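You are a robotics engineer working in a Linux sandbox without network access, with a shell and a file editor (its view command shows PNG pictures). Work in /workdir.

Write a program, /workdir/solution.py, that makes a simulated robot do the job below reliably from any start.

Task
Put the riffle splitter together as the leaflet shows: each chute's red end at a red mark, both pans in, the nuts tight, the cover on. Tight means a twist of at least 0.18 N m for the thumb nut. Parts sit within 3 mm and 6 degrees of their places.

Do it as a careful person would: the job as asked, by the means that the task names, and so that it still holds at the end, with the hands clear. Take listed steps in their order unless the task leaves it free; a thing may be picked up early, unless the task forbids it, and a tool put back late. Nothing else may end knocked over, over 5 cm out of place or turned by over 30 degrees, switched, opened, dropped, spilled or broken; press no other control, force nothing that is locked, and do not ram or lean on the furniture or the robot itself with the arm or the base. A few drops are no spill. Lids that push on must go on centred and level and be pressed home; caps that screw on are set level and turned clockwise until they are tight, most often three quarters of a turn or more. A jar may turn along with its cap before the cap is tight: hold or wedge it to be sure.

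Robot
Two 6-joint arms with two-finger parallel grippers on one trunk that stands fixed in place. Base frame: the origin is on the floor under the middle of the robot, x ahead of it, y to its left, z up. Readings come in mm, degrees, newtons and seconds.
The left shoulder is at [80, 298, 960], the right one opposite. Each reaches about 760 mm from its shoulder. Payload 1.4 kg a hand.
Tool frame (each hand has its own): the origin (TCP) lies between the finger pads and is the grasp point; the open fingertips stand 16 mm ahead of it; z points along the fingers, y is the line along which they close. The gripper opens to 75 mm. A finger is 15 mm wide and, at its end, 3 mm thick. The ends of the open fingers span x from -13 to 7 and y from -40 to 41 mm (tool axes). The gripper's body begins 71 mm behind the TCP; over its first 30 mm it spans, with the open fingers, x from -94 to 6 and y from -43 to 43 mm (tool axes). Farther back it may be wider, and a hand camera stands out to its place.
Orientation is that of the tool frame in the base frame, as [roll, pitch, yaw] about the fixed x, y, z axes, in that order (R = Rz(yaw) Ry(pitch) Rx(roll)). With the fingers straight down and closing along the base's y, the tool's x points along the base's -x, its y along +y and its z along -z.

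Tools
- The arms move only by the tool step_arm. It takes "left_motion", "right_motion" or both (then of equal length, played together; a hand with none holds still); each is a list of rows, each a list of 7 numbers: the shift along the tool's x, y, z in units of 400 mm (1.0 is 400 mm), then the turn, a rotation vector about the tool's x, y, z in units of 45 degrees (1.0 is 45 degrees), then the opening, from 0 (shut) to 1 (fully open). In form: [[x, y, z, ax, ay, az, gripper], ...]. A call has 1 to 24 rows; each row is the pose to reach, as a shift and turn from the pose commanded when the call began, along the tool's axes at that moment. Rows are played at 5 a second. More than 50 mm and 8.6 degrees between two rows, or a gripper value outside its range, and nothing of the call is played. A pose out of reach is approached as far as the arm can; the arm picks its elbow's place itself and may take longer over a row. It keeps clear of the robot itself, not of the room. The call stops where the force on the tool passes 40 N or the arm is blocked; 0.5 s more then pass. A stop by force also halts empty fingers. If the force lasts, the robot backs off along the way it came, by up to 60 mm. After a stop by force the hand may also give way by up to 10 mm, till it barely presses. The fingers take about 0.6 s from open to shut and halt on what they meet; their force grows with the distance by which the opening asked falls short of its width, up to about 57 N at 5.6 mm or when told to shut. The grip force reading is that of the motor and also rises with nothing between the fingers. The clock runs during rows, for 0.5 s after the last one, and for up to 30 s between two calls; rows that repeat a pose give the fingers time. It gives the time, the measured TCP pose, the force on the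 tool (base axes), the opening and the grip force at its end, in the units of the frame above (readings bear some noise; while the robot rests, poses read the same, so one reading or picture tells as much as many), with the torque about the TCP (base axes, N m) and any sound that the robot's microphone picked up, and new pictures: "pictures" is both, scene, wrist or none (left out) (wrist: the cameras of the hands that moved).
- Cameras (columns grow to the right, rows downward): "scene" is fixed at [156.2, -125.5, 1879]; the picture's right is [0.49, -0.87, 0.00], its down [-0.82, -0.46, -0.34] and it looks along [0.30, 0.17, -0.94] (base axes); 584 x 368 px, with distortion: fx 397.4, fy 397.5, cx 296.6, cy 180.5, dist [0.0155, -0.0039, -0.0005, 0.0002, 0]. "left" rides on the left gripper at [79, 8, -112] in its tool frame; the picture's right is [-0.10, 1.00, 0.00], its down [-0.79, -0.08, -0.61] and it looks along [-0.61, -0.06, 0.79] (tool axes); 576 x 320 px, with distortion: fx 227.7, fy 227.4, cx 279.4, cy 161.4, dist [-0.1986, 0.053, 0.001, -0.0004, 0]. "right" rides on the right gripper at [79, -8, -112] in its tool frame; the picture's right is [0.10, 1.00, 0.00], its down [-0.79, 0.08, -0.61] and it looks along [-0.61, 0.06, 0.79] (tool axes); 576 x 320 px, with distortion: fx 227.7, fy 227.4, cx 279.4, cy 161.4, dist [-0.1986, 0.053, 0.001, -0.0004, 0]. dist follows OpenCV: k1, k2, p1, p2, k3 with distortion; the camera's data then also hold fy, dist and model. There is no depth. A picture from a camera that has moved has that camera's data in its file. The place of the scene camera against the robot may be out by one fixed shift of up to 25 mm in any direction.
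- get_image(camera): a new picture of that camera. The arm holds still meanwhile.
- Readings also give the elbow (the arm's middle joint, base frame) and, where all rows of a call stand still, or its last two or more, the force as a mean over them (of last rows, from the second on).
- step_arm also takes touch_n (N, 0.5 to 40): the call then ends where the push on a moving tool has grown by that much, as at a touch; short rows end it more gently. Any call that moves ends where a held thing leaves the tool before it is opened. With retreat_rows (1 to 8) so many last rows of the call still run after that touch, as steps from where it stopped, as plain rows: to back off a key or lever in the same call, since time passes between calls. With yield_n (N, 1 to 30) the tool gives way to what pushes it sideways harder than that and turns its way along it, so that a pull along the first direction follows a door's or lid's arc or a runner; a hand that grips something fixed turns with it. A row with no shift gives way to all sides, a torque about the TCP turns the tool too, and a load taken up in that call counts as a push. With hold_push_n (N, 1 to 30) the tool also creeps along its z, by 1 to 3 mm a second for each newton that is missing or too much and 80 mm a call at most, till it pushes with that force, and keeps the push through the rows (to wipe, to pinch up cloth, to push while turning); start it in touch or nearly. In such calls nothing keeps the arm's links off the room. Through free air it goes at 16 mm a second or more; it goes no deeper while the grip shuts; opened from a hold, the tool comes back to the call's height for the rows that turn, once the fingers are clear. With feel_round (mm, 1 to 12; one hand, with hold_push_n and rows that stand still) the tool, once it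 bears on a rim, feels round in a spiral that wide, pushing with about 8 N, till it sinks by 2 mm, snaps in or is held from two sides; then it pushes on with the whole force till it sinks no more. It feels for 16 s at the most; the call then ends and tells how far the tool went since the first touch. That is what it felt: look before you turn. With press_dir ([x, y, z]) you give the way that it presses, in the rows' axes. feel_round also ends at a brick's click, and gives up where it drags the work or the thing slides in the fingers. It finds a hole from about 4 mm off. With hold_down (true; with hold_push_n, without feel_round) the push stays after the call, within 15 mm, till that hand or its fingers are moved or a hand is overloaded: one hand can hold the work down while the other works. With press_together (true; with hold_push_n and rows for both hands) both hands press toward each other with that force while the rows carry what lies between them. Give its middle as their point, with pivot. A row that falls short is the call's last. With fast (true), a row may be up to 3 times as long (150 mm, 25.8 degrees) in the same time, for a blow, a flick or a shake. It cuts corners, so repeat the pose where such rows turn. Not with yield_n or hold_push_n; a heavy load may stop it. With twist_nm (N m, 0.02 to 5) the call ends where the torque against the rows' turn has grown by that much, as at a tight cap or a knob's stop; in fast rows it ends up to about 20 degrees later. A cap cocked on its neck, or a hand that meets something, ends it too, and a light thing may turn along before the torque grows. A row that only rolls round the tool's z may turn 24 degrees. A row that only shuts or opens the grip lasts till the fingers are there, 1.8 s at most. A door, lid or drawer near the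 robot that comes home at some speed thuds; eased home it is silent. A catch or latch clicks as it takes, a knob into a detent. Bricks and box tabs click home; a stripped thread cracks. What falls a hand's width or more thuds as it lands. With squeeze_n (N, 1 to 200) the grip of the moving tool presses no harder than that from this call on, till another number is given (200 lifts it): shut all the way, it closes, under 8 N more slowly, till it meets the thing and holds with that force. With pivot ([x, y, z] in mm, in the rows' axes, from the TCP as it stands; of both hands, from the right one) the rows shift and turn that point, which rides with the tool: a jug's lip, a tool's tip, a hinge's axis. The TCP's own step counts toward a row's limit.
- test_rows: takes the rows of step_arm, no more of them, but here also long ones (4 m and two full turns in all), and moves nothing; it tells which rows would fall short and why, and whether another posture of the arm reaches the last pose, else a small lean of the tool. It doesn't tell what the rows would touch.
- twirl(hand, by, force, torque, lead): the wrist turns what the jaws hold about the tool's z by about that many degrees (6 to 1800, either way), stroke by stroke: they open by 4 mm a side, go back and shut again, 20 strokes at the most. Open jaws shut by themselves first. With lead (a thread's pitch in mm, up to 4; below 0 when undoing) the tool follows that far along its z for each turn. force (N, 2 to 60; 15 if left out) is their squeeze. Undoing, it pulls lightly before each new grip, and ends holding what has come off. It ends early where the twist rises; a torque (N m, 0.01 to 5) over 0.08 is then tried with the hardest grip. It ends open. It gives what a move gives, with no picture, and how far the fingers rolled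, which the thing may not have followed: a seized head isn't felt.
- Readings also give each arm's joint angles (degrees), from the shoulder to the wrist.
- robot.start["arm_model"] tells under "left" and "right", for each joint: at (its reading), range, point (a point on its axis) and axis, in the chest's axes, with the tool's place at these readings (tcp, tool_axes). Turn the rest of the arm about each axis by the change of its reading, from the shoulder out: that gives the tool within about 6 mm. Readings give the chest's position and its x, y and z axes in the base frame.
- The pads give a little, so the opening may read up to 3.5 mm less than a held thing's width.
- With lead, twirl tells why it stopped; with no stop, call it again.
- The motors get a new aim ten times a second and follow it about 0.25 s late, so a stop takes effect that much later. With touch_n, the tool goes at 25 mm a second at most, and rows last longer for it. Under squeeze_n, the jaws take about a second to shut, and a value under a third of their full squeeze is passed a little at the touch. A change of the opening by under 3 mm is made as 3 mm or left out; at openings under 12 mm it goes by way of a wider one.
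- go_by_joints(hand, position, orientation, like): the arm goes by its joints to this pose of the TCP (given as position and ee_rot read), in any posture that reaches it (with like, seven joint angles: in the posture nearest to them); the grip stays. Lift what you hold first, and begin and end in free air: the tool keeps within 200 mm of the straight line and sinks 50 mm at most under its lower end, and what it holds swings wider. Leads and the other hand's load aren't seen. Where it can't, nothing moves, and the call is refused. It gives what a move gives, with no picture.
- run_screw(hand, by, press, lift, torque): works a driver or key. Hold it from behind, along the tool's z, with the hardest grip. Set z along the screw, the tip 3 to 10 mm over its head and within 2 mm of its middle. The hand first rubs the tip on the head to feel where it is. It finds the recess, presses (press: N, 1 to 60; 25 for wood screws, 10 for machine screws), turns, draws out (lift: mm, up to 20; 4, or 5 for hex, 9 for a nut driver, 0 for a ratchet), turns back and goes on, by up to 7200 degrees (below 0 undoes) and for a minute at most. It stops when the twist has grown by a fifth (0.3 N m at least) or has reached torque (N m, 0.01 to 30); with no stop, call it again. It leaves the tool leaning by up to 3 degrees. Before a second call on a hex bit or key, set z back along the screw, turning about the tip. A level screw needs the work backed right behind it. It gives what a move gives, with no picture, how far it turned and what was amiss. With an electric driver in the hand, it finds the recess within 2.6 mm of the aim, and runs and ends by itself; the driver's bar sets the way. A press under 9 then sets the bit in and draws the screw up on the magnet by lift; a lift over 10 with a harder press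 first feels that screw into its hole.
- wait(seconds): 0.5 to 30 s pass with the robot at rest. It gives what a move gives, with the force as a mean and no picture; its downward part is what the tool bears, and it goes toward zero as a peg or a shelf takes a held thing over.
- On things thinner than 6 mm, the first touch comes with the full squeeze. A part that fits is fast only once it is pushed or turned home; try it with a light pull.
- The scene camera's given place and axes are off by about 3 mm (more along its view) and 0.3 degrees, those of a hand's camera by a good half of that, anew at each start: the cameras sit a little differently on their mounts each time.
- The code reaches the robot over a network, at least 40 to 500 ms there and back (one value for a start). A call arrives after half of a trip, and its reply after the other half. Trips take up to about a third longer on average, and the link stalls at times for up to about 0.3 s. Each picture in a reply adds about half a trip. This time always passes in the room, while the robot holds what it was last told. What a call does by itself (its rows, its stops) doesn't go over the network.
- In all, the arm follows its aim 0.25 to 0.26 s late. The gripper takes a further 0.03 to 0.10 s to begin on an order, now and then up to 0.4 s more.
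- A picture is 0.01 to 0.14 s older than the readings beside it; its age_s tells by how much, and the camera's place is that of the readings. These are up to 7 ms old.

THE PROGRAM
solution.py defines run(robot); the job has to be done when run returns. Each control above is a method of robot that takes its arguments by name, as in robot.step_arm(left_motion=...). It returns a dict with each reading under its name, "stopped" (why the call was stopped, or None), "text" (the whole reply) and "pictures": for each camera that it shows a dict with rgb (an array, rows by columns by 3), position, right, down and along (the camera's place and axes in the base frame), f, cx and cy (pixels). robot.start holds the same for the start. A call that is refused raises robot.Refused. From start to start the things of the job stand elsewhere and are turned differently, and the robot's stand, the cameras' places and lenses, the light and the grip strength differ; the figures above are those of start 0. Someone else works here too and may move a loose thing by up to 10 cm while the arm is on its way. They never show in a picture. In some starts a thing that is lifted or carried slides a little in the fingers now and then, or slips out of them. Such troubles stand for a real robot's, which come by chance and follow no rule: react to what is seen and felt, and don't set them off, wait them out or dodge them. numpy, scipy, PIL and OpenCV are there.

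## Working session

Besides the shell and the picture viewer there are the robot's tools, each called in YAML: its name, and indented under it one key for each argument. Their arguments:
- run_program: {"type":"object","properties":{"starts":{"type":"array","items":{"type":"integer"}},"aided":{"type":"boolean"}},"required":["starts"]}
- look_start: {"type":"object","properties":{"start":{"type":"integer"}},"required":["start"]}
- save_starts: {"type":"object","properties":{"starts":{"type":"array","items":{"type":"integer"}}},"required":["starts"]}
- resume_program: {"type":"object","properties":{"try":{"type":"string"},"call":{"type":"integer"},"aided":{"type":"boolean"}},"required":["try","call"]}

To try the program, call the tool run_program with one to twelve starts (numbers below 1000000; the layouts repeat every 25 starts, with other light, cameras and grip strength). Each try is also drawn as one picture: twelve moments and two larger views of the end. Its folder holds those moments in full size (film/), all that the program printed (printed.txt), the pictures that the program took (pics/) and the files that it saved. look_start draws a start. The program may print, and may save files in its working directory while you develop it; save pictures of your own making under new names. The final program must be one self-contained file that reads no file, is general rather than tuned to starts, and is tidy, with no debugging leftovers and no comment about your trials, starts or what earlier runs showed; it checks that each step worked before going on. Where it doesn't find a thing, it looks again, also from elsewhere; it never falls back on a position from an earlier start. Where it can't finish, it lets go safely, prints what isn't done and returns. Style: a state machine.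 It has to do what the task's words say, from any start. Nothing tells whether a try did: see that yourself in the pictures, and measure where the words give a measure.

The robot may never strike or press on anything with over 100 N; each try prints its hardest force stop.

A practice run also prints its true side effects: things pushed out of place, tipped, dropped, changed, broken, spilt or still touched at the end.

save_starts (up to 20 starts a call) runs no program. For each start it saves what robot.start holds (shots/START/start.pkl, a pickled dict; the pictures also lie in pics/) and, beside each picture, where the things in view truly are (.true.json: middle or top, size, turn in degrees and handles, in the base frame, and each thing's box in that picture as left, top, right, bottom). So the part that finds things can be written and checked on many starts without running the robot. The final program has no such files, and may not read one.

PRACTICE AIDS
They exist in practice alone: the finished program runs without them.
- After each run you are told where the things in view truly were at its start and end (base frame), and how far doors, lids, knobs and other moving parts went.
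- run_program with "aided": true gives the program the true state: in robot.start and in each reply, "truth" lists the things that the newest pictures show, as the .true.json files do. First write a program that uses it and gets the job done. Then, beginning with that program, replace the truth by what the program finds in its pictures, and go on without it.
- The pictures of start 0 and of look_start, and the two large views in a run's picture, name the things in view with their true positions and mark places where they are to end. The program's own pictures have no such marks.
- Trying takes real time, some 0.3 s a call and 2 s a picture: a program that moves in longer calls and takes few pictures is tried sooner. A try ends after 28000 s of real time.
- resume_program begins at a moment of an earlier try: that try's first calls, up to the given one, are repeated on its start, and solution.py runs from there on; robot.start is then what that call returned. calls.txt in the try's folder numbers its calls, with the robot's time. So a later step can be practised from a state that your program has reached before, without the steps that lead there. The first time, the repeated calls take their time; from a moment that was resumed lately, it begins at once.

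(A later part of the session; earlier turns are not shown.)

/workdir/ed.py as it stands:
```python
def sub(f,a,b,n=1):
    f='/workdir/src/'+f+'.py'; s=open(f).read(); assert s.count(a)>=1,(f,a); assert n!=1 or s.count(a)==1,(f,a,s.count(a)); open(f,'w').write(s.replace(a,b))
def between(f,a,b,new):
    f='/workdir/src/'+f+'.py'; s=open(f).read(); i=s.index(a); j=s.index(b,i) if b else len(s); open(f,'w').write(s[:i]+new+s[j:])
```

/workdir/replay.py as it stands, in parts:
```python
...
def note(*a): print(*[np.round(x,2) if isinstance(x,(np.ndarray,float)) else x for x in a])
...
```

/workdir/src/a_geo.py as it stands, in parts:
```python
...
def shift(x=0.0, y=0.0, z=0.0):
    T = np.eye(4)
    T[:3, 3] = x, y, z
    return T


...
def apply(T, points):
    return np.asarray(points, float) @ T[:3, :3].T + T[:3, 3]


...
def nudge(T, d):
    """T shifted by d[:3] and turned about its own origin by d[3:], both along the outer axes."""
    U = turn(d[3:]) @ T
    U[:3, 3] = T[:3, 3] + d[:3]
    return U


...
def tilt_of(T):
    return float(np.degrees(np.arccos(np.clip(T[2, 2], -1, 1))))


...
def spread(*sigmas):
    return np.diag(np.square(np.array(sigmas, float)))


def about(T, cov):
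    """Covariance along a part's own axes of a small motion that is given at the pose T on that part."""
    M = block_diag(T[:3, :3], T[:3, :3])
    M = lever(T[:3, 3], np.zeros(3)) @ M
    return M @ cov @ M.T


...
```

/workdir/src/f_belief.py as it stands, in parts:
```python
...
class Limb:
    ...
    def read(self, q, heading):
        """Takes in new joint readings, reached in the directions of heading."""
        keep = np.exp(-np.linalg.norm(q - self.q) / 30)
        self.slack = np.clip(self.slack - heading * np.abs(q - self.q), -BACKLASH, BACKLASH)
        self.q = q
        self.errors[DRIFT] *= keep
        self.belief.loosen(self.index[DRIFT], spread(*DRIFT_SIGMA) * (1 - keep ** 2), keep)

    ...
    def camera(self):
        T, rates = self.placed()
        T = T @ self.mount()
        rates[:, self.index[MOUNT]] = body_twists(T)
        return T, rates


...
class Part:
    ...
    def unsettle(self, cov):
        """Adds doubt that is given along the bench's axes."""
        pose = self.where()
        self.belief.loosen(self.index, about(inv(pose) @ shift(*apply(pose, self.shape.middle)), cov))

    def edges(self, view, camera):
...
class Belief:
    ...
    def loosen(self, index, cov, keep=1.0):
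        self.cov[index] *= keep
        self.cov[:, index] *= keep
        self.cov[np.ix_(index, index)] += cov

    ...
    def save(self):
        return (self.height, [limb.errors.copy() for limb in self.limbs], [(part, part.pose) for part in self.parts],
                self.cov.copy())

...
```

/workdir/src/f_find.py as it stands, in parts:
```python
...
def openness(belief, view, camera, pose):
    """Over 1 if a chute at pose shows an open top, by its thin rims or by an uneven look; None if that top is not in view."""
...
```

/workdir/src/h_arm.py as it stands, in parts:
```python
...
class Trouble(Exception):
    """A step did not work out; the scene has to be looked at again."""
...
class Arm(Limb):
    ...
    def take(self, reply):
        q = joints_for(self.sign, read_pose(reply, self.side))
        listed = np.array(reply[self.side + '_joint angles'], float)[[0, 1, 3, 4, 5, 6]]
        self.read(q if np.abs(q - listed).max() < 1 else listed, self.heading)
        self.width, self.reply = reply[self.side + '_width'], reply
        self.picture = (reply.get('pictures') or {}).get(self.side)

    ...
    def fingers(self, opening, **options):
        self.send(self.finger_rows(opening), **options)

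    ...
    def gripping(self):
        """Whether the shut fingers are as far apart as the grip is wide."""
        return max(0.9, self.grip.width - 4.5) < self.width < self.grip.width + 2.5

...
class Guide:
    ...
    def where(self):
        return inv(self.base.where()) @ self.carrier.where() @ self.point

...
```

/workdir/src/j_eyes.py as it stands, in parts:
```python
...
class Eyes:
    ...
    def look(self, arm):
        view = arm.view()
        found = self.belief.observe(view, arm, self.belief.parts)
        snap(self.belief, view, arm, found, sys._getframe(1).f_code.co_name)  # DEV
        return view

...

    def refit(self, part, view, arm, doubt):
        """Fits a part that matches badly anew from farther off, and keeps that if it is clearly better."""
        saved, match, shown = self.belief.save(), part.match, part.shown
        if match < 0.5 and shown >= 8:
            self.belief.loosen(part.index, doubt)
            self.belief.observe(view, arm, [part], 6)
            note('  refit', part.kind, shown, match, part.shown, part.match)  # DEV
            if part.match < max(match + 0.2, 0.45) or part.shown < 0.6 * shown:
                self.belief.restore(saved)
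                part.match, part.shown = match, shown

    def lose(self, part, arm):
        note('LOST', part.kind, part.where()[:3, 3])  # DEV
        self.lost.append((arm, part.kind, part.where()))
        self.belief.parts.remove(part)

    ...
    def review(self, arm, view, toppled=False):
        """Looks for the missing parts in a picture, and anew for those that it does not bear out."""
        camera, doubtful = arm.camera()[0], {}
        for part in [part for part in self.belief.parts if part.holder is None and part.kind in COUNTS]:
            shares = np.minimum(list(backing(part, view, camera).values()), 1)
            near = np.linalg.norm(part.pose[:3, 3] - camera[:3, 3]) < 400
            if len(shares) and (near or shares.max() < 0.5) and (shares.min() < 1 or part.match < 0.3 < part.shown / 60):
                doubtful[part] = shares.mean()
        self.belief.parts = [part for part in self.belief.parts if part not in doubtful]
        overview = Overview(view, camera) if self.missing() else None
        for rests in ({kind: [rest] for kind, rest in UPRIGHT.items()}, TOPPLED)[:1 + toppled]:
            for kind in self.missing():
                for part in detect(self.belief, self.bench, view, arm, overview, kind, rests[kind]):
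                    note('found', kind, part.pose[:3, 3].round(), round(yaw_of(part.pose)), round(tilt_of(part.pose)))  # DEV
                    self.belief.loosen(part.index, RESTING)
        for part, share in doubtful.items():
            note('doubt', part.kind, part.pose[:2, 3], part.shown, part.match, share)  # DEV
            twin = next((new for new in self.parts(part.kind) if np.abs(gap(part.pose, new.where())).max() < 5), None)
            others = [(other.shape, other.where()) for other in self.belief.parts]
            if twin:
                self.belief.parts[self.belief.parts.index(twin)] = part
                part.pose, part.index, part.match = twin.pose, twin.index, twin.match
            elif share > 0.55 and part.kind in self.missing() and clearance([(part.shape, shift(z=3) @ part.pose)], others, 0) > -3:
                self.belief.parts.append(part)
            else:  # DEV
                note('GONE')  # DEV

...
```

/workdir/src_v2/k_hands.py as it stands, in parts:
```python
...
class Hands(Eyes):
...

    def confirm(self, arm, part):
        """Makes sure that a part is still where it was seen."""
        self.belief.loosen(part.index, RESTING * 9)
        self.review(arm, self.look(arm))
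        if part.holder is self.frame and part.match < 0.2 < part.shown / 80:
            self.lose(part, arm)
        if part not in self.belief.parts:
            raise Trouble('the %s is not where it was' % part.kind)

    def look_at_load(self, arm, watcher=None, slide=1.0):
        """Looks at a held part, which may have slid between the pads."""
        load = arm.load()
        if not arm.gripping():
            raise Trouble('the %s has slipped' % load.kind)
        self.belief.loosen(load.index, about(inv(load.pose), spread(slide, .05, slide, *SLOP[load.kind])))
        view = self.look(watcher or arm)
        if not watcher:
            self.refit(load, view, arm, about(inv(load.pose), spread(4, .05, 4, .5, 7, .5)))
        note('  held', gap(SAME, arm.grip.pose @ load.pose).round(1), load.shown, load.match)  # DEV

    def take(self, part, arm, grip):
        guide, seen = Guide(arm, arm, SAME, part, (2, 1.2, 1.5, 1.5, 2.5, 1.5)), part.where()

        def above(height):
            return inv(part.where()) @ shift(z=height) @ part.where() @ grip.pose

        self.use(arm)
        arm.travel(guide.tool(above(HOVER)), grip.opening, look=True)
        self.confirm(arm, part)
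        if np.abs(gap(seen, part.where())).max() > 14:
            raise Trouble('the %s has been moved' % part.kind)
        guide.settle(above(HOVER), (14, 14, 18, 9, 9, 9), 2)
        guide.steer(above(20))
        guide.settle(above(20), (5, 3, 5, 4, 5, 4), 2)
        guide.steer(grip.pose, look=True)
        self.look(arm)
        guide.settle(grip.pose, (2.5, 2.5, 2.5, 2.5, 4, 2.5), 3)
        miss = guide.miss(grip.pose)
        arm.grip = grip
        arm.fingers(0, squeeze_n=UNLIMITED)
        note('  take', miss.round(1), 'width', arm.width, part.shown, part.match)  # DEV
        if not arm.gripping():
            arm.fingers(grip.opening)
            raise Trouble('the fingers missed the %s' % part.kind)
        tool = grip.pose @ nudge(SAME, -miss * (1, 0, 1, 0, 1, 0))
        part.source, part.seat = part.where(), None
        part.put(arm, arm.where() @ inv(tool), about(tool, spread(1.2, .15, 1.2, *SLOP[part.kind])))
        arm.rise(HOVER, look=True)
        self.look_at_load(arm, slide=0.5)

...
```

```bash
cd /workdir; ls runs | tail -30; ls runs/021_start104; cat runs/021_start104/printed.txt | head -30; cat lg.sh multi.py; cat rp.py; cat mock.py
```

```text
017_start14
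017_start15
017_start16
017_start17
017_start18
017_start19
017_start20
017_start21
017_start23
017_start24
018_start0
018_start12
018_start19
018_start3
018_start6
019_start0
020_start3
021_start100
021_start101
021_start102
021_start104
021_start105
021_start106
021_start107
021_start108
021_start110
021_start114
021_start123
021_start124
tmp
calls.txt
film
film.png
log.txt
obs
pics
printed.txt
solution.py
state.pkl
states
tape.pkl
Not done: the chute 6 is not in place; the hopper is not in place; the left nut is not in place; the right nut is not in place; the cover is not in place. Last trouble: no way to fill the seat of the chute 6.
#!/bin/bash
# lg.sh RUN START [grep pattern] [width] [from] [to] [max lines]
echo "## $2"; grep -vE " pic |stops so far|KEY stopped in" /workdir/runs/$1_start$2/log.txt | grep -E "${3:-.}" | sed -E 's/^\[([0-9]+) [0-9]+s [0-9]+r\]/\1/; s/ +/ /g; s/\[ /[/g; s/ \]/]/g' | awk -v a=${5:-0} -v b=${6:-99999} '$1+0>=a && $1+0<=b' | cut -c1-${4:-150} | head -${7:-50}
import sys,cv2,glob,numpy as np
# multi.py "018_start6:12,13 018_start12:14" cols scale [crop]
o=[]
for spec in sys.argv[1].split():
    r,idx=spec.split(':')
    for i in eval('['+idx+']'):
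        im=cv2.imread(f'/workdir/runs/{r}/obs/{i:03d}.jpg')
        if len(sys.argv)>4: x0,x1,y0,y1=eval(sys.argv[4]); im=im[y0:y1,x0:x1].copy(); cv2.putText(im,f'{i}',(5,25),0,.8,(0,255,255),2)
        sc=float(sys.argv[3]); o.append(cv2.resize(im,None,fx=sc,fy=sc,interpolation=cv2.INTER_AREA if sc<1 else cv2.INTER_CUBIC))
cols=int(sys.argv[2])
while len(o)%cols: o.append(np.zeros_like(o[0]))
cv2.imwrite('/workdir/tmp/a.png',np.vstack([np.hstack(o[i:i+cols]) for i in range(0,len(o),cols)]))
# offline replay of a run from a saved state; replies come from the tape whatever is asked
import os
os.environ['DEVLOG']='/dev/null'; os.environ['DEVOBS']='/workdir/runs/tmp/obs'
exec(open('/workdir/replay.py').read()); exec(open('/workdir/devlog.py').read())
dump_job=lambda *a:None
class End(Exception): pass
class Taped:
    Refused=KeyError
    def __init__(s,T,n,last): s.T,s.n,s.last_n,s.clock=T,n,last,0; s.start=T[0]
    def nxt(s,**k):
        s.n+=1
        if s.n>s.last_n: raise End
        return loaded(s.T[s.n])
    step_arm=get_image=nxt
def resume(run,name,last):
    T=tape(run); f=glob.glob(f'/workdir/runs/{run}/states/{name}*')[0]
    R=ROB[0]=Taped(T,int(os.path.basename(f)[:4]),last); J=load_job(f,R)
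    return J,R,T
def walk(J,T,n0,n1,each):
    """Feeds replies n0+1..n1 to the arms; each(n,arm) is called for those with a picture."""
    for n in range(n0+1,n1+1):
        for arm in J.arms:
            if arm.side+'_position' in T[n]:
                if np.abs(joints_for(arm.sign,read_pose(T[n],arm.side))-arm.q).max()>.01 or arm.side in (T[n].get('pictures') or {}) or abs(T[n][arm.side+'_width']-arm.width)>1:
                    head(arm,T[n])
                    if arm.picture: each(n,arm)
import sys; LOG=sys.stdout
import os
os.environ['DEVLOG']='/workdir/tmp/mock.log'
exec(open('/workdir/t24.py').read().split('def gname')[0]); exec(open('/workdir/devlog.py').read())
dump_job=lambda *a:None
class Refused(Exception): pass
class Mock:
    Refused=Refused
    def __init__(s,st): s.start=pickle.load(open(f'/workdir/shots/{st%25}/start.pkl','rb')); s.n=0; s.clock=0; s.rng=np.random.default_rng(1); s.hook=None
    def bind(s,J): s.J=J; s.cmd={a.side:chain(a.sign,a.command)[0] for a in J.arms}; s.q={a.side:a.q.copy() for a in J.arms}; s.w={a.side:a.width for a in J.arms}
    def step_arm(s,**k):
        s.n+=1; rep=dict(stopped=None,pictures={})
        for a in s.J.arms:
            rows=k.get(a.side+'_motion')
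            if rows:
                assert len(rows)<=24; base=last=s.cmd[a.side]; s.clock+=len(rows)/5+.7
                for r in rows:
                    T=base@shift(*np.array(r[:3])*400)@turn(np.array(r[3:6])*45); g=gap(last,T); last=T
                    assert np.linalg.norm(g[:3])<50 and np.linalg.norm(g[3:])<8.6
                    c=joints_for(a.sign,T); q=s.q[a.side]; e=s.rng.normal(0,.5*ROUGH)*(r is rows[-1])
                    s.q[a.side]=np.clip(q,c-a.lag(q,1)+a.trim+e,c-a.lag(q,-1)+a.trim+e)
                s.cmd[a.side]=last; w=rows[-1][6]*75
                if w<1: w=s.w[a.side] if s.w[a.side]<1 or a.load() else (25 if s.J.slack_nuts() and k.get('squeeze_n') else a.grip.width if k.get('squeeze_n') else 0)
                if k.get('squeeze_n'): s.sq=k['squeeze_n']
                s.w[a.side]=w
            T=chain(a.sign,s.q[a.side])[0]; q=s.q[a.side]
            rep.update({a.side+'_position':T[:3,3],a.side+'_ee_rot':Rotation.from_matrix(T[:3,:3]).as_euler('xyz',degrees=True),a.side+'_joint angles':np.insert(q,2,0),a.side+'_width':s.w[a.side],a.side+'_moment':[0,0,.5*(getattr(s,'sq',0)==45)]})
        if s.hook: s.hook(rep)
        return rep
def look(self,arm):
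    arm.picture=None
    for p in self.belief.parts: p.match,p.shown=.9,50
    for n in self.slack_nuts():
        if sys._getframe(1).f_code.co_name=='height': n.pose=n.pose.copy(); n.pose[2,3]=max(n.pose[2,3]-2,NUT_SEAT)
Eyes.look=look; Eyes.review=lambda *a,**k:None
def job(st):
    E=world(st); R=ROB[0]=Mock(st); J=Job(R); J.belief,J.arms,J.frame,J.bench=E.belief,E.arms,E.frame,E.bench
    for a in J.arms: a.robot=R; a.command=a.q.copy(); a.fixed=True; a.opening=20
    R.bind(J); J.survey=lambda:None; J.label_votes=1
    return J,R
if __name__=='__main__':
    rub=Guide.rub
    if os.environ.get('RUB'): Guide.rub=lambda s,at,sw,d,calls=2: rub(s,at,sw,-99,calls)
    for st in sys.argv[1:]:
        t=time.time(); J,R=job(int(st)); J.run(); print(st,R.n,'calls',round(R.clock),'s',round(time.time()-t),J.troubles,flush=True)
```

```bash
cd /workdir; ls runs/021_start104/obs | wc -l; grep -E "pic .* fix" runs/021_start104/log.txt; python multi.py "021_start104:1,2,3,6" 2 0.8; for s in 104 105 124; do ./lg.sh 021 $s "MOVE|front|rest|seat|pushed|TROUBLE|held|LOST" 130 0 190 42; done
```

```text
451
[3 5s 7r] pic 1 fix fr:213/0.72
[4 8s 11r] pic 2 fix fr:187/0.81
[5 12s 14r] pic 3 fix fr:221/0.82
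[7 22s 25r] pic 4 fix fr:209/0.81
[8 26s 32r] pic 5 fix fr:180/0.79
[9 30s 38r] pic 6 fix fr:211/0.82
## 104
16 MOVE pan [624. 285. 0.] left to near pan cost 0.9 lean 30 along 0.0
22 held [-3.3 -0.2 1.2 -0.1 0.2 -0.4] 128 0.75
23 held [-4.6 0.7 1.9 0.5 0.2 1.1] 136 0.81
24 held [-5. 0.5 2.2 0.3 0.3 0.7] 137 0.86
26 held [-4.1 0.5 2. 0.4 0.2 0.8] 132 0.89
26 front [0.4 0.5 -1.7 0.3 0.6 -0.3]
28 held [-4.4 0.5 2. 0.3 0.3 1.] 115 0.77
33 rest [3. 1.2 -3.4 -0.2 -3.7 0.1]
34 held [-3.4 0.8 1.8 0.5 0.2 1.6] 100 0.79
39 rest [2.3 0.6 -3. -0.5 -3.7 -0.2]
40 held [-2.9 0.9 1.8 0.5 0.1 1.9] 99 0.86
45 rest [2.3 0.5 -3.1 -0.5 -3.8 -0.3]
46 held [-2.8 1. 1.8 0.6 0.2 2.3] 116 0.85
51 rest [2.6 0.4 -3. -0.6 -3.9 -0.3]
52 TROUBLE the left arm stopped: stopped in row 1 (left hand): the force on the tool passed its limit at 40 N (the readings are fr
54 MOVE pan [509. -14. 45.] left to [623. 252.] cost 3.2 lean 30 along 0.0
55 held [-11.8 0.7 -3.9 0.7 0.1 0.9] 139 0.62
60 MOVE pan [623. 254. -0.] left to near pan cost 2.4 lean 30 along 0.0
66 held [1.6 0. 2.5 0. -1.4 -0.1] 143 0.64
67 held [0.4 0.5 3. 0.5 -1.3 0.8] 142 0.82
68 held [1. 0.5 2.9 0.5 -1.4 0.8] 143 0.85
73 held [1.8 0.5 2.8 0.5 -1.5 1.] 134 0.9
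73 front [2.3 -1.6 -1.6 -0. -0.7 -0.]
75 held [1.6 0.5 2.7 0.4 -1.4 0.9] 143 0.66
80 rest [3.9 0.7 -6.2 -1.4 -4.2 0.2]
81 held [2.2 0.7 2.3 0.6 -1.4 1.3] 141 0.67
86 rest [4.1 0.5 -6.2 -1.4 -4.5 0.1]
87 held [3. 0.9 2. 0.9 -1.4 1.9] 139 0.65
92 rest [4.9 0.9 -6.8 -1.3 -4.9 0.1]
93 held [4.1 1.2 1.5 1.2 -1.5 2.6] 139 0.69
98 rest [1.2 -1.1 -5.1 1.2 -0.9 -0.7]
100 seat near pan [-2.4 2.6 2. 0.5 -0.1 0.6] 130 0.72
100 seat near pan [-2.4 2.6 2. 0.5 -0.1 0.6] 130 0.72
100 MOVE pan [500. -12. 9.] right to [647. -483.] cost 11.0 lean 30 along 0.0
108 held [-3.9 0.4 1.8 0.3 0.1 1.1] 134 0.9
110 held [-1. -0.6 0.1 -0.9 0.3 -1.] 134 0.63
114 MOVE pan [651. -484. 0.] right to far pan cost 6.9 lean 30 along 78.0
120 held [0.5 -0.5 -2. -0.7 -0.8 -0.4] 147 0.65
121 held [2. -0.7 -2.1 -1. -1.7 -1.] 78 0.86
122 held [2. -0.9 -2.4 -1.2 -2.1 -0.8] 40 0.45
127 held [1.2 -0.7 -2. -1. -2.3 -0.1] 35 0.31
127 front [1.3 1.4 -5.3 0.5 -3. -1.1]
## 105
16 MOVE pan [606. 301. 0.] left to far pan cost 5.4 lean 30 along 78.0
22 held [1. 0.2 2.4 0.3 -0.8 0.2] 144 0.56
23 held [1.3 0.4 1.9 0.9 -1.1 1.3] 78 0.85
24 held [0.9 0.4 1.9 0.9 -1.1 1.2] 53 0.62
27 held [0.5 0.2 2.5 0.5 -0.3 1.2] 36 0.33
27 front [0.1 -0.3 -2.9 0.5 -4. -0.2]
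29 held [-0.4 0.4 1.9 0.9 0. 0.7] 52 0.52
31 rest [0.9 -0.2 -1.4 0.2 -0.7 0.]
32 TROUBLE the left arm stopped: out of reach
34 MOVE pan [622. 88. 80.] left to far pan cost 4.3 lean 30 along 78.0
35 TROUBLE the left arm stopped: out of reach
37 MOVE pan [604. 100. 95.] left to far pan cost 4.6 lean 30 along 78.0
38 held [-0.5 0.4 3.6 0.9 -1. 0.7] 57 0.77
39 held [-0.7 0.7 2.9 1.3 -0.6 0.7] 29 0.34
41 held [-0.9 0.7 2.7 1.4 -0.1 0.8] 36 0.39
41 front [-0.6 -1.3 -4. -0.3 -1.6 0.1]
42 held [-1.1 0.5 2.9 1. 0.1 0.5] 53 0.49
45 rest [0.2 -0.2 -2.2 0.3 -0.4 -0.1]
46 TROUBLE the left arm stopped: out of reach
48 MOVE pan [617. 87. 74.] left to [595. 301.] cost 3.3 lean 30 along 0.0
49 held [-0.4 0.2 4.1 0.6 -0.1 0.8] 144 0.61
55 MOVE pan [578. 298. -0.] left to far pan cost 7.7 lean 30 along 78.0
56 TROUBLE the pan is not where it was
56 MOVE pan [588. 301. 0.] left to far pan cost 6.5 lean 30 along 78.0
66 held [-5.9 3.9 -25. 4.3 -0.7 1.3] 153 0.65
67 TROUBLE the left arm stopped: out of reach
69 MOVE pan [592. 202. 65.] left to [595. 301.] cost 8.8 lean 29 along 0.0
69 TROUBLE no free way for the left arm
71 MOVE pan [591. 202. 118.] left to [567. 301.] cost 8.8 lean 29 along 0.0
72 held [-6.7 5.9 -26.5 6.1 -1.5 1.2] 155 0.7
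78 MOVE pan [577. 303. 0.] left to far pan cost 8.0 lean 30 along 78.0
87 held [-1.9 -0.1 -1.2 -0.1 1.1 0.1] 146 0.64
88 held [-1.4 0.2 -1. 0.3 0.4 0.3] 84 0.86
89 held [-0.8 0.3 -1.3 0.5 -0.2 0.1] 49 0.69
95 held [-1.5 0.1 -0.6 0.1 0.6 0.1] 29 0.34
95 front [-3.4 1.3 -9.4 0.5 -0. 0.2]
96 held [-1.7 0.2 -0.8 0.3 0.9 0.2] 49 0.78
101 held [-2.1 0.1 -0.6 0.2 0.6 -0.1] 36 0.47
101 front [-2.1 1.8 -8.6 1.1 2. 0.4]
102 held [-2.7 0.6 -1.6 0.8 1.1 -0.2] 27 0.41
107 held [-3.9 0.1 -0.6 0.1 1.4 -0.9] 38 0.47
107 front [-0.9 2.3 -7.8 1.5 1.5 0.4]
## 124
16 MOVE pan [630. 315. 0.] left to near pan cost 0.9 lean 30 along 0.0
21 held [-1.7 0. -2.4 0.1 0.8 -0.2] 131 0.58
22 held [-3. 1.1 -2.1 0.9 0.9 1.2] 140 0.83
23 held [-3.5 0.9 -2. 0.8 1. 0.9] 140 0.89
28 held [-3.1 0.5 -1.1 0.2 1. 1.] 140 0.91
28 front [5.6 -1.9 -8. 0.1 -3.3 0.4]
29 held [-3.1 0.9 -1.9 0.7 1. 1.1] 140 0.94
34 held [-3. 0.7 -1.7 0.6 0.9 1.1] 140 0.93
34 front [5. -2.7 -8. -1. -2.8 0.3]
35 held [-2.9 0.9 -2. 0.7 1. 1.2] 140 0.89
40 held [-2.4 1. -2.1 0.9 0.7 1.3] 137 0.82
40 front [0.6 -0.7 -1.7 -0.5 0.6 -0.5]
42 held [-3.1 1. -2.1 0.9 0.9 1.1] 128 0.8
47 rest [3.3 -0.5 -3.3 -0.1 -2.7 0.]
48 held [-2. 1.3 -2.4 1.1 0.7 1.7] 102 0.8
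53 rest [2.5 -0.6 -3.2 -0.2 -2.1 -0.2]
54 held [-1.8 1.3 -2.4 1.1 0.7 1.9] 101 0.81
59 rest [2.8 -0.7 -2.8 -0.3 -2.1 -0.2]
60 held [-1.6 1.4 -2.4 1. 0.7 2.] 100 0.76
65 rest [2.7 -0.7 -2.7 -0.4 -2.1 -0.2]
67 seat near pan [-3.5 3.4 3.8 0.1 2.9 -0.5] 135 0.81
67 seat near pan [-3.5 3.4 3.8 0.1 2.9 -0.5] 135 0.81
72 pushed 0 1.0 [0.3 0.1 0.7 0. -0.3 -0.5] 110 0.89
73 pushed -1.5 0.1 [0.1 -0.2 0.8 0. -0.2 -0.5] 108 0.87
74 pushed -3 -0.2 [0.2 -0.3 0.7 -0. -0.2 -0.4] 108 0.87
75 pushed -5 -0.3 [-0.3 -0.2 0.9 0.2 -0.1 -0.] 109 0.91
77 seat near pan [-1. -0.3 1. -0.1 -0. -0.6] 120 0.92
77 seat near pan [-1. -0.3 1. -0.1 -0. -0.6] 120 0.92
77 MOVE pan [479. 7. 8.] right to far pan cost 7.3 lean 30 along 78.0
85 held [0.1 -0.3 -0.5 -0.5 -2.1 -0.1] 147 0.98
86 held [0.1 -0.6 -0.7 -0.9 -1.9 -0.4] 85 0.81
87 held [0.8 -0.7 -0.8 -1. -2. -0.7] 54 0.76
92 held [-0.2 -0.5 -0.4 -0.8 -2. -0.2] 34 0.41
92 front [-4.6 -2.1 -9.4 -0.9 -2.7 -0.4]
93 held [-2.8 -0.3 0.5 -0.3 -2.1 1.8] 54 0.76
98 held [-3.3 -0.5 0.1 -0.5 -2.2 2.3] 39 0.67
98 front [-3.3 -1.6 -8.6 -0.3 1.4 -0.]
99 held [-3.4 -1. -1. -1.2 -2.4 2.5] 40 0.65
102 held [-3.4 -1.2 -1.4 -1.5 -2.6 2.7] 43 0.47
102 front [-2.9 -2.2 -6.2 -0.5 1.7 -0.1]
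103 held [-3. -1.1 -1.1 -1.4 -2.3 2.3] 40 0.72
104 held [-2.8 -1.4 -1.7 -1.8 -2.6 2.4] 45 0.64
```

View /workdir/tmp/a.png

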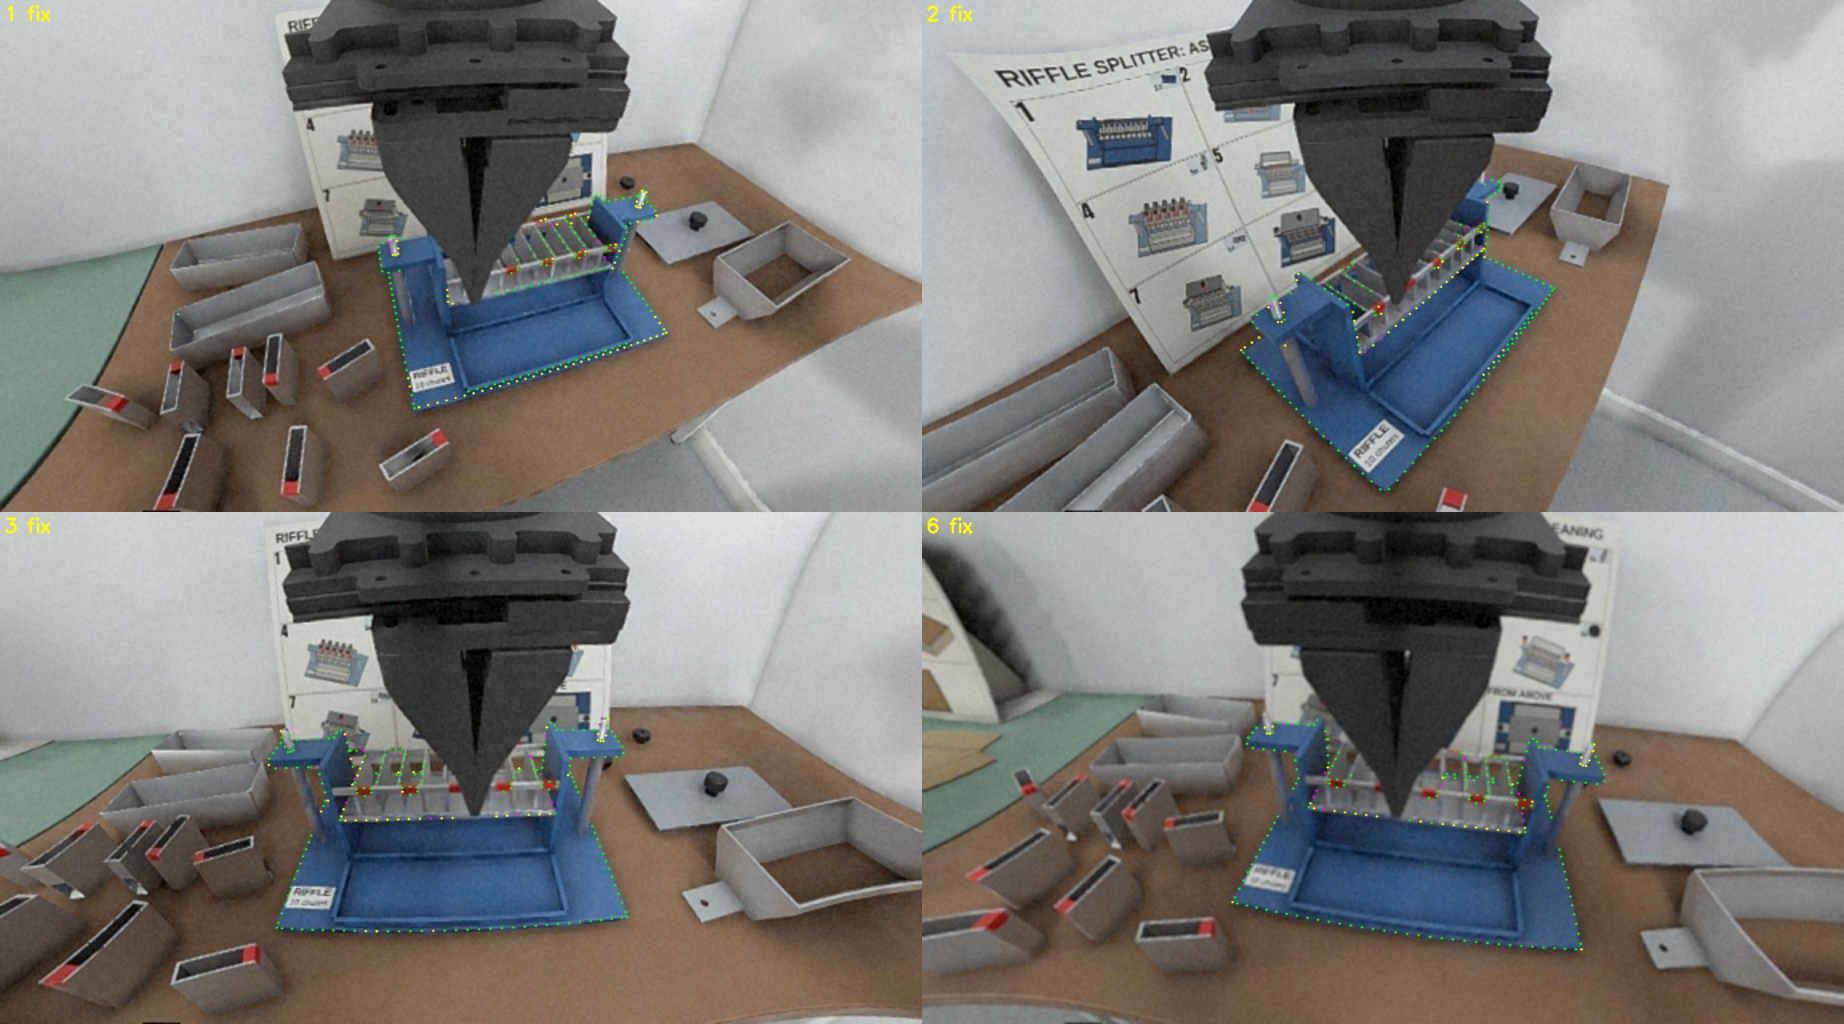

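```bash
cd /workdir; cat > tmp/e1.py <<'EOF'
exec(open('/workdir/ed.py').read())
sub('f_belief','''        """Adds doubt that is given along the bench's axes."""
        pose = self.where()
        self.belief.loosen(self.index, about(inv(pose) @ shift(*apply(pose, self.shape.middle)), cov))
''','''        """Adds doubt that is given at the tool for a held part, and else at the part's middle along the bench's axes."""
        pose = self.where()
        place = self.holder.where() if isinstance(self.holder, Limb) else shift(*apply(pose, self.shape.middle))
        self.belief.loosen(self.index, about(inv(pose) @ place, cov))
''')
sub('j_eyes','''    def refit(self, part, view, arm, doubt):
        """Fits a part that matches badly anew from farther off, and keeps that if it is clearly better."""
        saved, match, shown = self.belief.save(), part.match, part.shown
        if match < 0.5 and shown >= 8:
            self.belief.loosen(part.index, doubt)
''','''    def refit(self, part, view, arm, doubt, enough=0.5):
        """Fits a part that matches badly anew from farther off, and keeps that if it is clearly better."""
        saved, match, shown = self.belief.save(), part.match, part.shown
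        if match < enough and shown >= 8:
            part.unsettle(doubt)
''')
sub('j_eyes','''            if part.match < max(match + 0.2, 0.45) or part.shown < 0.6 * shown:''','''            if part.match < max(match + 0.4 * (1 - enough), 0.45) or part.shown < 0.6 * shown:''')
sub('j_eyes','''                    self.belief.loosen(part.index, RESTING)
''','''                    part.unsettle(RESTING)
                    if toppled and kind == 'chute':
                        part.shape = SHAPES['toppled']
''')
between('k_hands','    def confirm(self, arm, part):','    def take(self, part, arm, grip):','''    def confirm(self, arm, part):
        """Makes sure that a part is still where it was seen."""
        part.unsettle(RESTING * 9)
        view = self.look(arm)
        self.refit(part, view, arm, spread(6, 6, .1, .1, .1, 8), 0.35)
        self.review(arm, view)
        if part.holder is self.frame and part.match < 0.2 < part.shown / 80:
            self.lose(part, arm)
        if part not in self.belief.parts:
            raise Trouble('the %s is not where it was' % part.kind)
        if part.shape is SHAPES['toppled']:
            self.tell_top(arm, part, view)

    def tell_top(self, arm, chute, view):
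        """Tells whether a chute that stands shows its open top or its red end."""
        upright = min(chute.pose, chute.pose @ FLIP, key=tilt_of)
        opened = openness(self.belief, view, arm.camera()[0], upright) if tilt_of(upright) < 20 else None
        note('  openness', opened)  # DEV
        if opened is not None:
            chute.shape = SHAPES['chute' if opened > 1 else 'toppled']
            chute.put(None, upright if opened > 1 else upright @ FLIP, 0)
            chute.unsettle(TUMBLED / 4)

    def look_at_load(self, arm, watcher=None, slide=1.0):
        """Looks at a held part, which may have slid between the pads."""
        load = arm.load()
        if not arm.gripping():
            raise Trouble('the %s has slipped' % load.kind)
        load.unsettle(spread(slide, .05, slide, *np.multiply(SLOP[load.kind], (1, min(1, 2 * slide), min(1, 2 * slide)))))
        view = self.look(watcher or arm)
        if not watcher:
            self.refit(load, view, arm, spread(4, .05, 4, .5, 7, .5))
        note('  held', gap(SAME, arm.grip.pose @ load.pose).round(1), load.shown, load.match)  # DEV
        truth(self, load)  # DEV

''')
sub('k_hands','''            arm.fingers(grip.opening)
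            raise Trouble('the fingers missed the %s' % part.kind)
        tool = grip.pose @ nudge(''','''            arm.fingers(grip.opening)
            part.unsettle(spread(8, 8, 0, 0, 0, 10))
            raise Trouble('the fingers missed the %s' % part.kind)
        tool = grip.pose @ shift(y=-grip.aside) @ nudge(''')
EOF
python tmp/e1.py; cat ed.py; cat src/e_view.py | head -60; cat tp.py; cat replay.py; python - <<'EOF'
import json,glob
for t in json.load(open(glob.glob('/workdir/shots/4/pics/*scene.true.json')[0]))['things']:
    if t['name'] in('catch pan','splitter frame'): print(t)
EOF
```

```text
def sub(f,a,b,n=1):
    f='/workdir/src/'+f+'.py'; s=open(f).read(); assert s.count(a)>=1,(f,a); assert n!=1 or s.count(a)==1,(f,a,s.count(a)); open(f,'w').write(s.replace(a,b))
def between(f,a,b,new):
    f='/workdir/src/'+f+'.py'; s=open(f).read(); i=s.index(a); j=s.index(b,i) if b else len(s); open(f,'w').write(s[:i]+new+s[j:])
# ---------------------------------------------------------------- pictures

GAMMA = 2.2
MIXES = np.array([[-1, 0, 1], [1, -1.3, .3], [-.8, -.2, 0], [.1, .45, .45], [.1, .45, .45]], np.float32)
BLUR_BIAS = np.array([.17, .65, -.48, 0, 0])        # pixels by which blur moves each kind of edge outward
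BLUENESS = np.array([0, 3, 2, 0, 1, 0])               # order of the materials in hue; 0 where it is not certain
COLOUR = np.array([NOTHING, BLUE, STEEL, STEEL, BENCH, RED])     # black and steel are both grey


class View:
    """A picture with its lens and colours; for a hand camera also which pixels the hand leaves free."""

    def __init__(self, picture, mount=None, width=0.0):
        self.lens = np.array([[picture['f'], 0, picture['cx']], [0, picture.get('fy', picture['f']), picture['cy']],
                              [0, 0, 1]])
        self.dist = np.array(picture.get('dist', np.zeros(5)), float)
        rgb = picture['rgb'].astype(np.float32)
        self.size = rgb.shape[1::-1]
        if mount is None:
            hand = np.zeros(rgb.shape[:2], np.uint8)
            grey = np.median(rgb[rgb.min(2) > np.percentile(rgb.min(2), 75)], axis=0)
        else:
            fingers = self.covered(mount, finger_corners(width, 1)) | self.covered(mount, finger_corners(width, -1))
            hand = fingers | self.covered(mount, corners_of((-94, 6), (-43, 43), (-58, -100)))
            grey = rgb[cv2.erode(fingers, np.ones((11, 11), np.uint8)) > 0].mean(0)
        self.rgb = rgb = rgb * (grey.mean() / grey)
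        self.free = cv2.distanceTransform(1 - hand, cv2.DIST_L2, 3)
        self.light = cv2.GaussianBlur(100 * (rgb / 100) ** GAMMA, (0, 0), 0.5)
        self.materials = self.classify()

    def classify(self):
        """The material that each pixel looks like; paper and walls pass for steel."""
        r, g, b = cv2.split(cv2.GaussianBlur(self.rgb, (0, 0), 0.7))
        total = r + g + b + 15
        warm, red = (r - b) / total, (r - np.maximum(g, b)) / total
        brown = (warm > 0.1) & (red > 0.04) & (self.free > 3)
        bench_warm, bench_total = (np.median(a[brown]) if brown.any() else 0.0 for a in (warm, total))
        bench = (warm > 0.62 * bench_warm) & (red > 0.02) & (r - b > 0.42 * bench_warm * bench_total)
        tests = [self.free < 2.5, red > 0.2, warm < -0.13, bench, total < 0.7 * bench_total]
        return np.select(tests, [NOTHING, RED, BLUE, BENCH, BLACK], STEEL).astype(np.uint8)

    def covered(self, mount, corners):
        """The pixels behind a convex piece of the hand."""
        seen = apply(inv(mount), np.linspace(corners[:, None], corners[None], 6).reshape(-1, 3))
        pixels = self.project(seen[seen[:, 2] > 0.4 * np.linalg.norm(seen, axis=1)])
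        return cv2.fillConvexPoly(np.zeros(self.size[::-1], np.uint8), cv2.convexHull(pixels.round().astype(np.int32)), 1)

    def project(self, points):
        xy = points[:, :2] / np.maximum(points[:, 2:], 1e-3)
        x, y = xy.T
        k1, k2, p1, p2, k3 = self.dist
        r = x * x + y * y
        bent = xy * (1 + r * (k1 + r * (k2 + r * k3)))[:, None]
        bent += np.c_[2 * p1 * x * y + p2 * (r + 2 * x * x), p1 * (r + 2 * y * y) + 2 * p2 * x * y]
        return bent * np.diag(self.lens)[:2] + self.lens[:2, 2]

    def slopes(self, points):
        """Pixels per mm along the camera's axes."""
        return np.stack([(self.project(points + 0.1 * e) - self.project(points)) / 0.1 for e in np.eye(3)], -1)

import sys,pickle,numpy as np
np.set_printoptions(precision=1,suppress=True,linewidth=200)
def tape(run):
    T=[];f=open(f'/workdir/runs/{run}/tape.pkl','rb')
    while True:
        try:T.append(pickle.load(f))
        except EOFError:return T
if __name__=='__main__':
    T=tape(sys.argv[1]); s=sys.argv[2]
    for n in range(int(sys.argv[3]),int(sys.argv[4])+1):
        r=T[n]
        if s+'_position' in r: print(n,r['clock'],r[s+'_position'],r[s+'_joint angles'],r[s+'_contact_force'],r[s+'_width'],(r['stopped'] or '')[:60])
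# offline: walks through a run's tape; yields (call number, reply with pictures loaded)
exec(open('/workdir/dev.py').read())
from PIL import Image
def note(*a): print(*[np.round(x,2) if isinstance(x,(np.ndarray,float)) else x for x in a])
def snap(*a): pass
def tape(run):
    d=glob.glob(f'/workdir/runs/{run}')[0]; f=open(d+'/tape.pkl','rb'); out=[]
    files=sorted(glob.glob(d+'/pics/*.png'),key=lambda p:int(os.path.basename(p).split('_')[0]))
    by=defaultdict(list)
    for p in files: by[os.path.basename(p)[:-4].split('_')[1]].append(p)
    while True:
        try: out.append(pickle.load(f))
        except EOFError: break
    for rep in out:
        for c,p in (rep.get('pictures') or {}).items():
            path=by[c].pop(0) if by[c] else None
            p['path']=path
    return out
def loaded(rep):
    for c,p in (rep.get('pictures') or {}).items():
        if p.get('rgb') is None: p['rgb']=np.array(Image.open(p['path']).convert('RGB'))
    return rep
class Fake:
    def __init__(s,T): s.start=loaded(T[0]); s.Refused=RuntimeError
def head(arm,rep):
    q=joints_for(arm.sign,read_pose(rep,arm.side)); d=q-arm.q
    arm.heading=np.where(np.abs(d)>.1,np.sign(d),arm.heading); arm.take(loaded(rep))
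{'name': 'splitter frame', 'centre': [561.0, -16.0, 805.0], 'size': [284.0, 200.0, 131.0], 'yaw': -92.0, 'tilt': 0, 'foot_top_z': [740.0, 871.0], 'box': [268, 135, 375, 230]}
{'name': 'catch pan', 'centre': [621.0, 284.0, 761.0], 'size': [174.0, 60.0, 42.0], 'yaw': -80.0, 'tilt': 0, 'foot_top_z': [740.0, 782.0], 'box': [222, 103, 278, 140]}
{'name': 'catch pan', 'centre': [732.0, 314.0, 761.0], 'size': [174.0, 60.0, 42.0], 'yaw': -97.0, 'tilt': 0, 'foot_top_z': [740.0, 782.0], 'box': [234, 69, 285, 114]}
```

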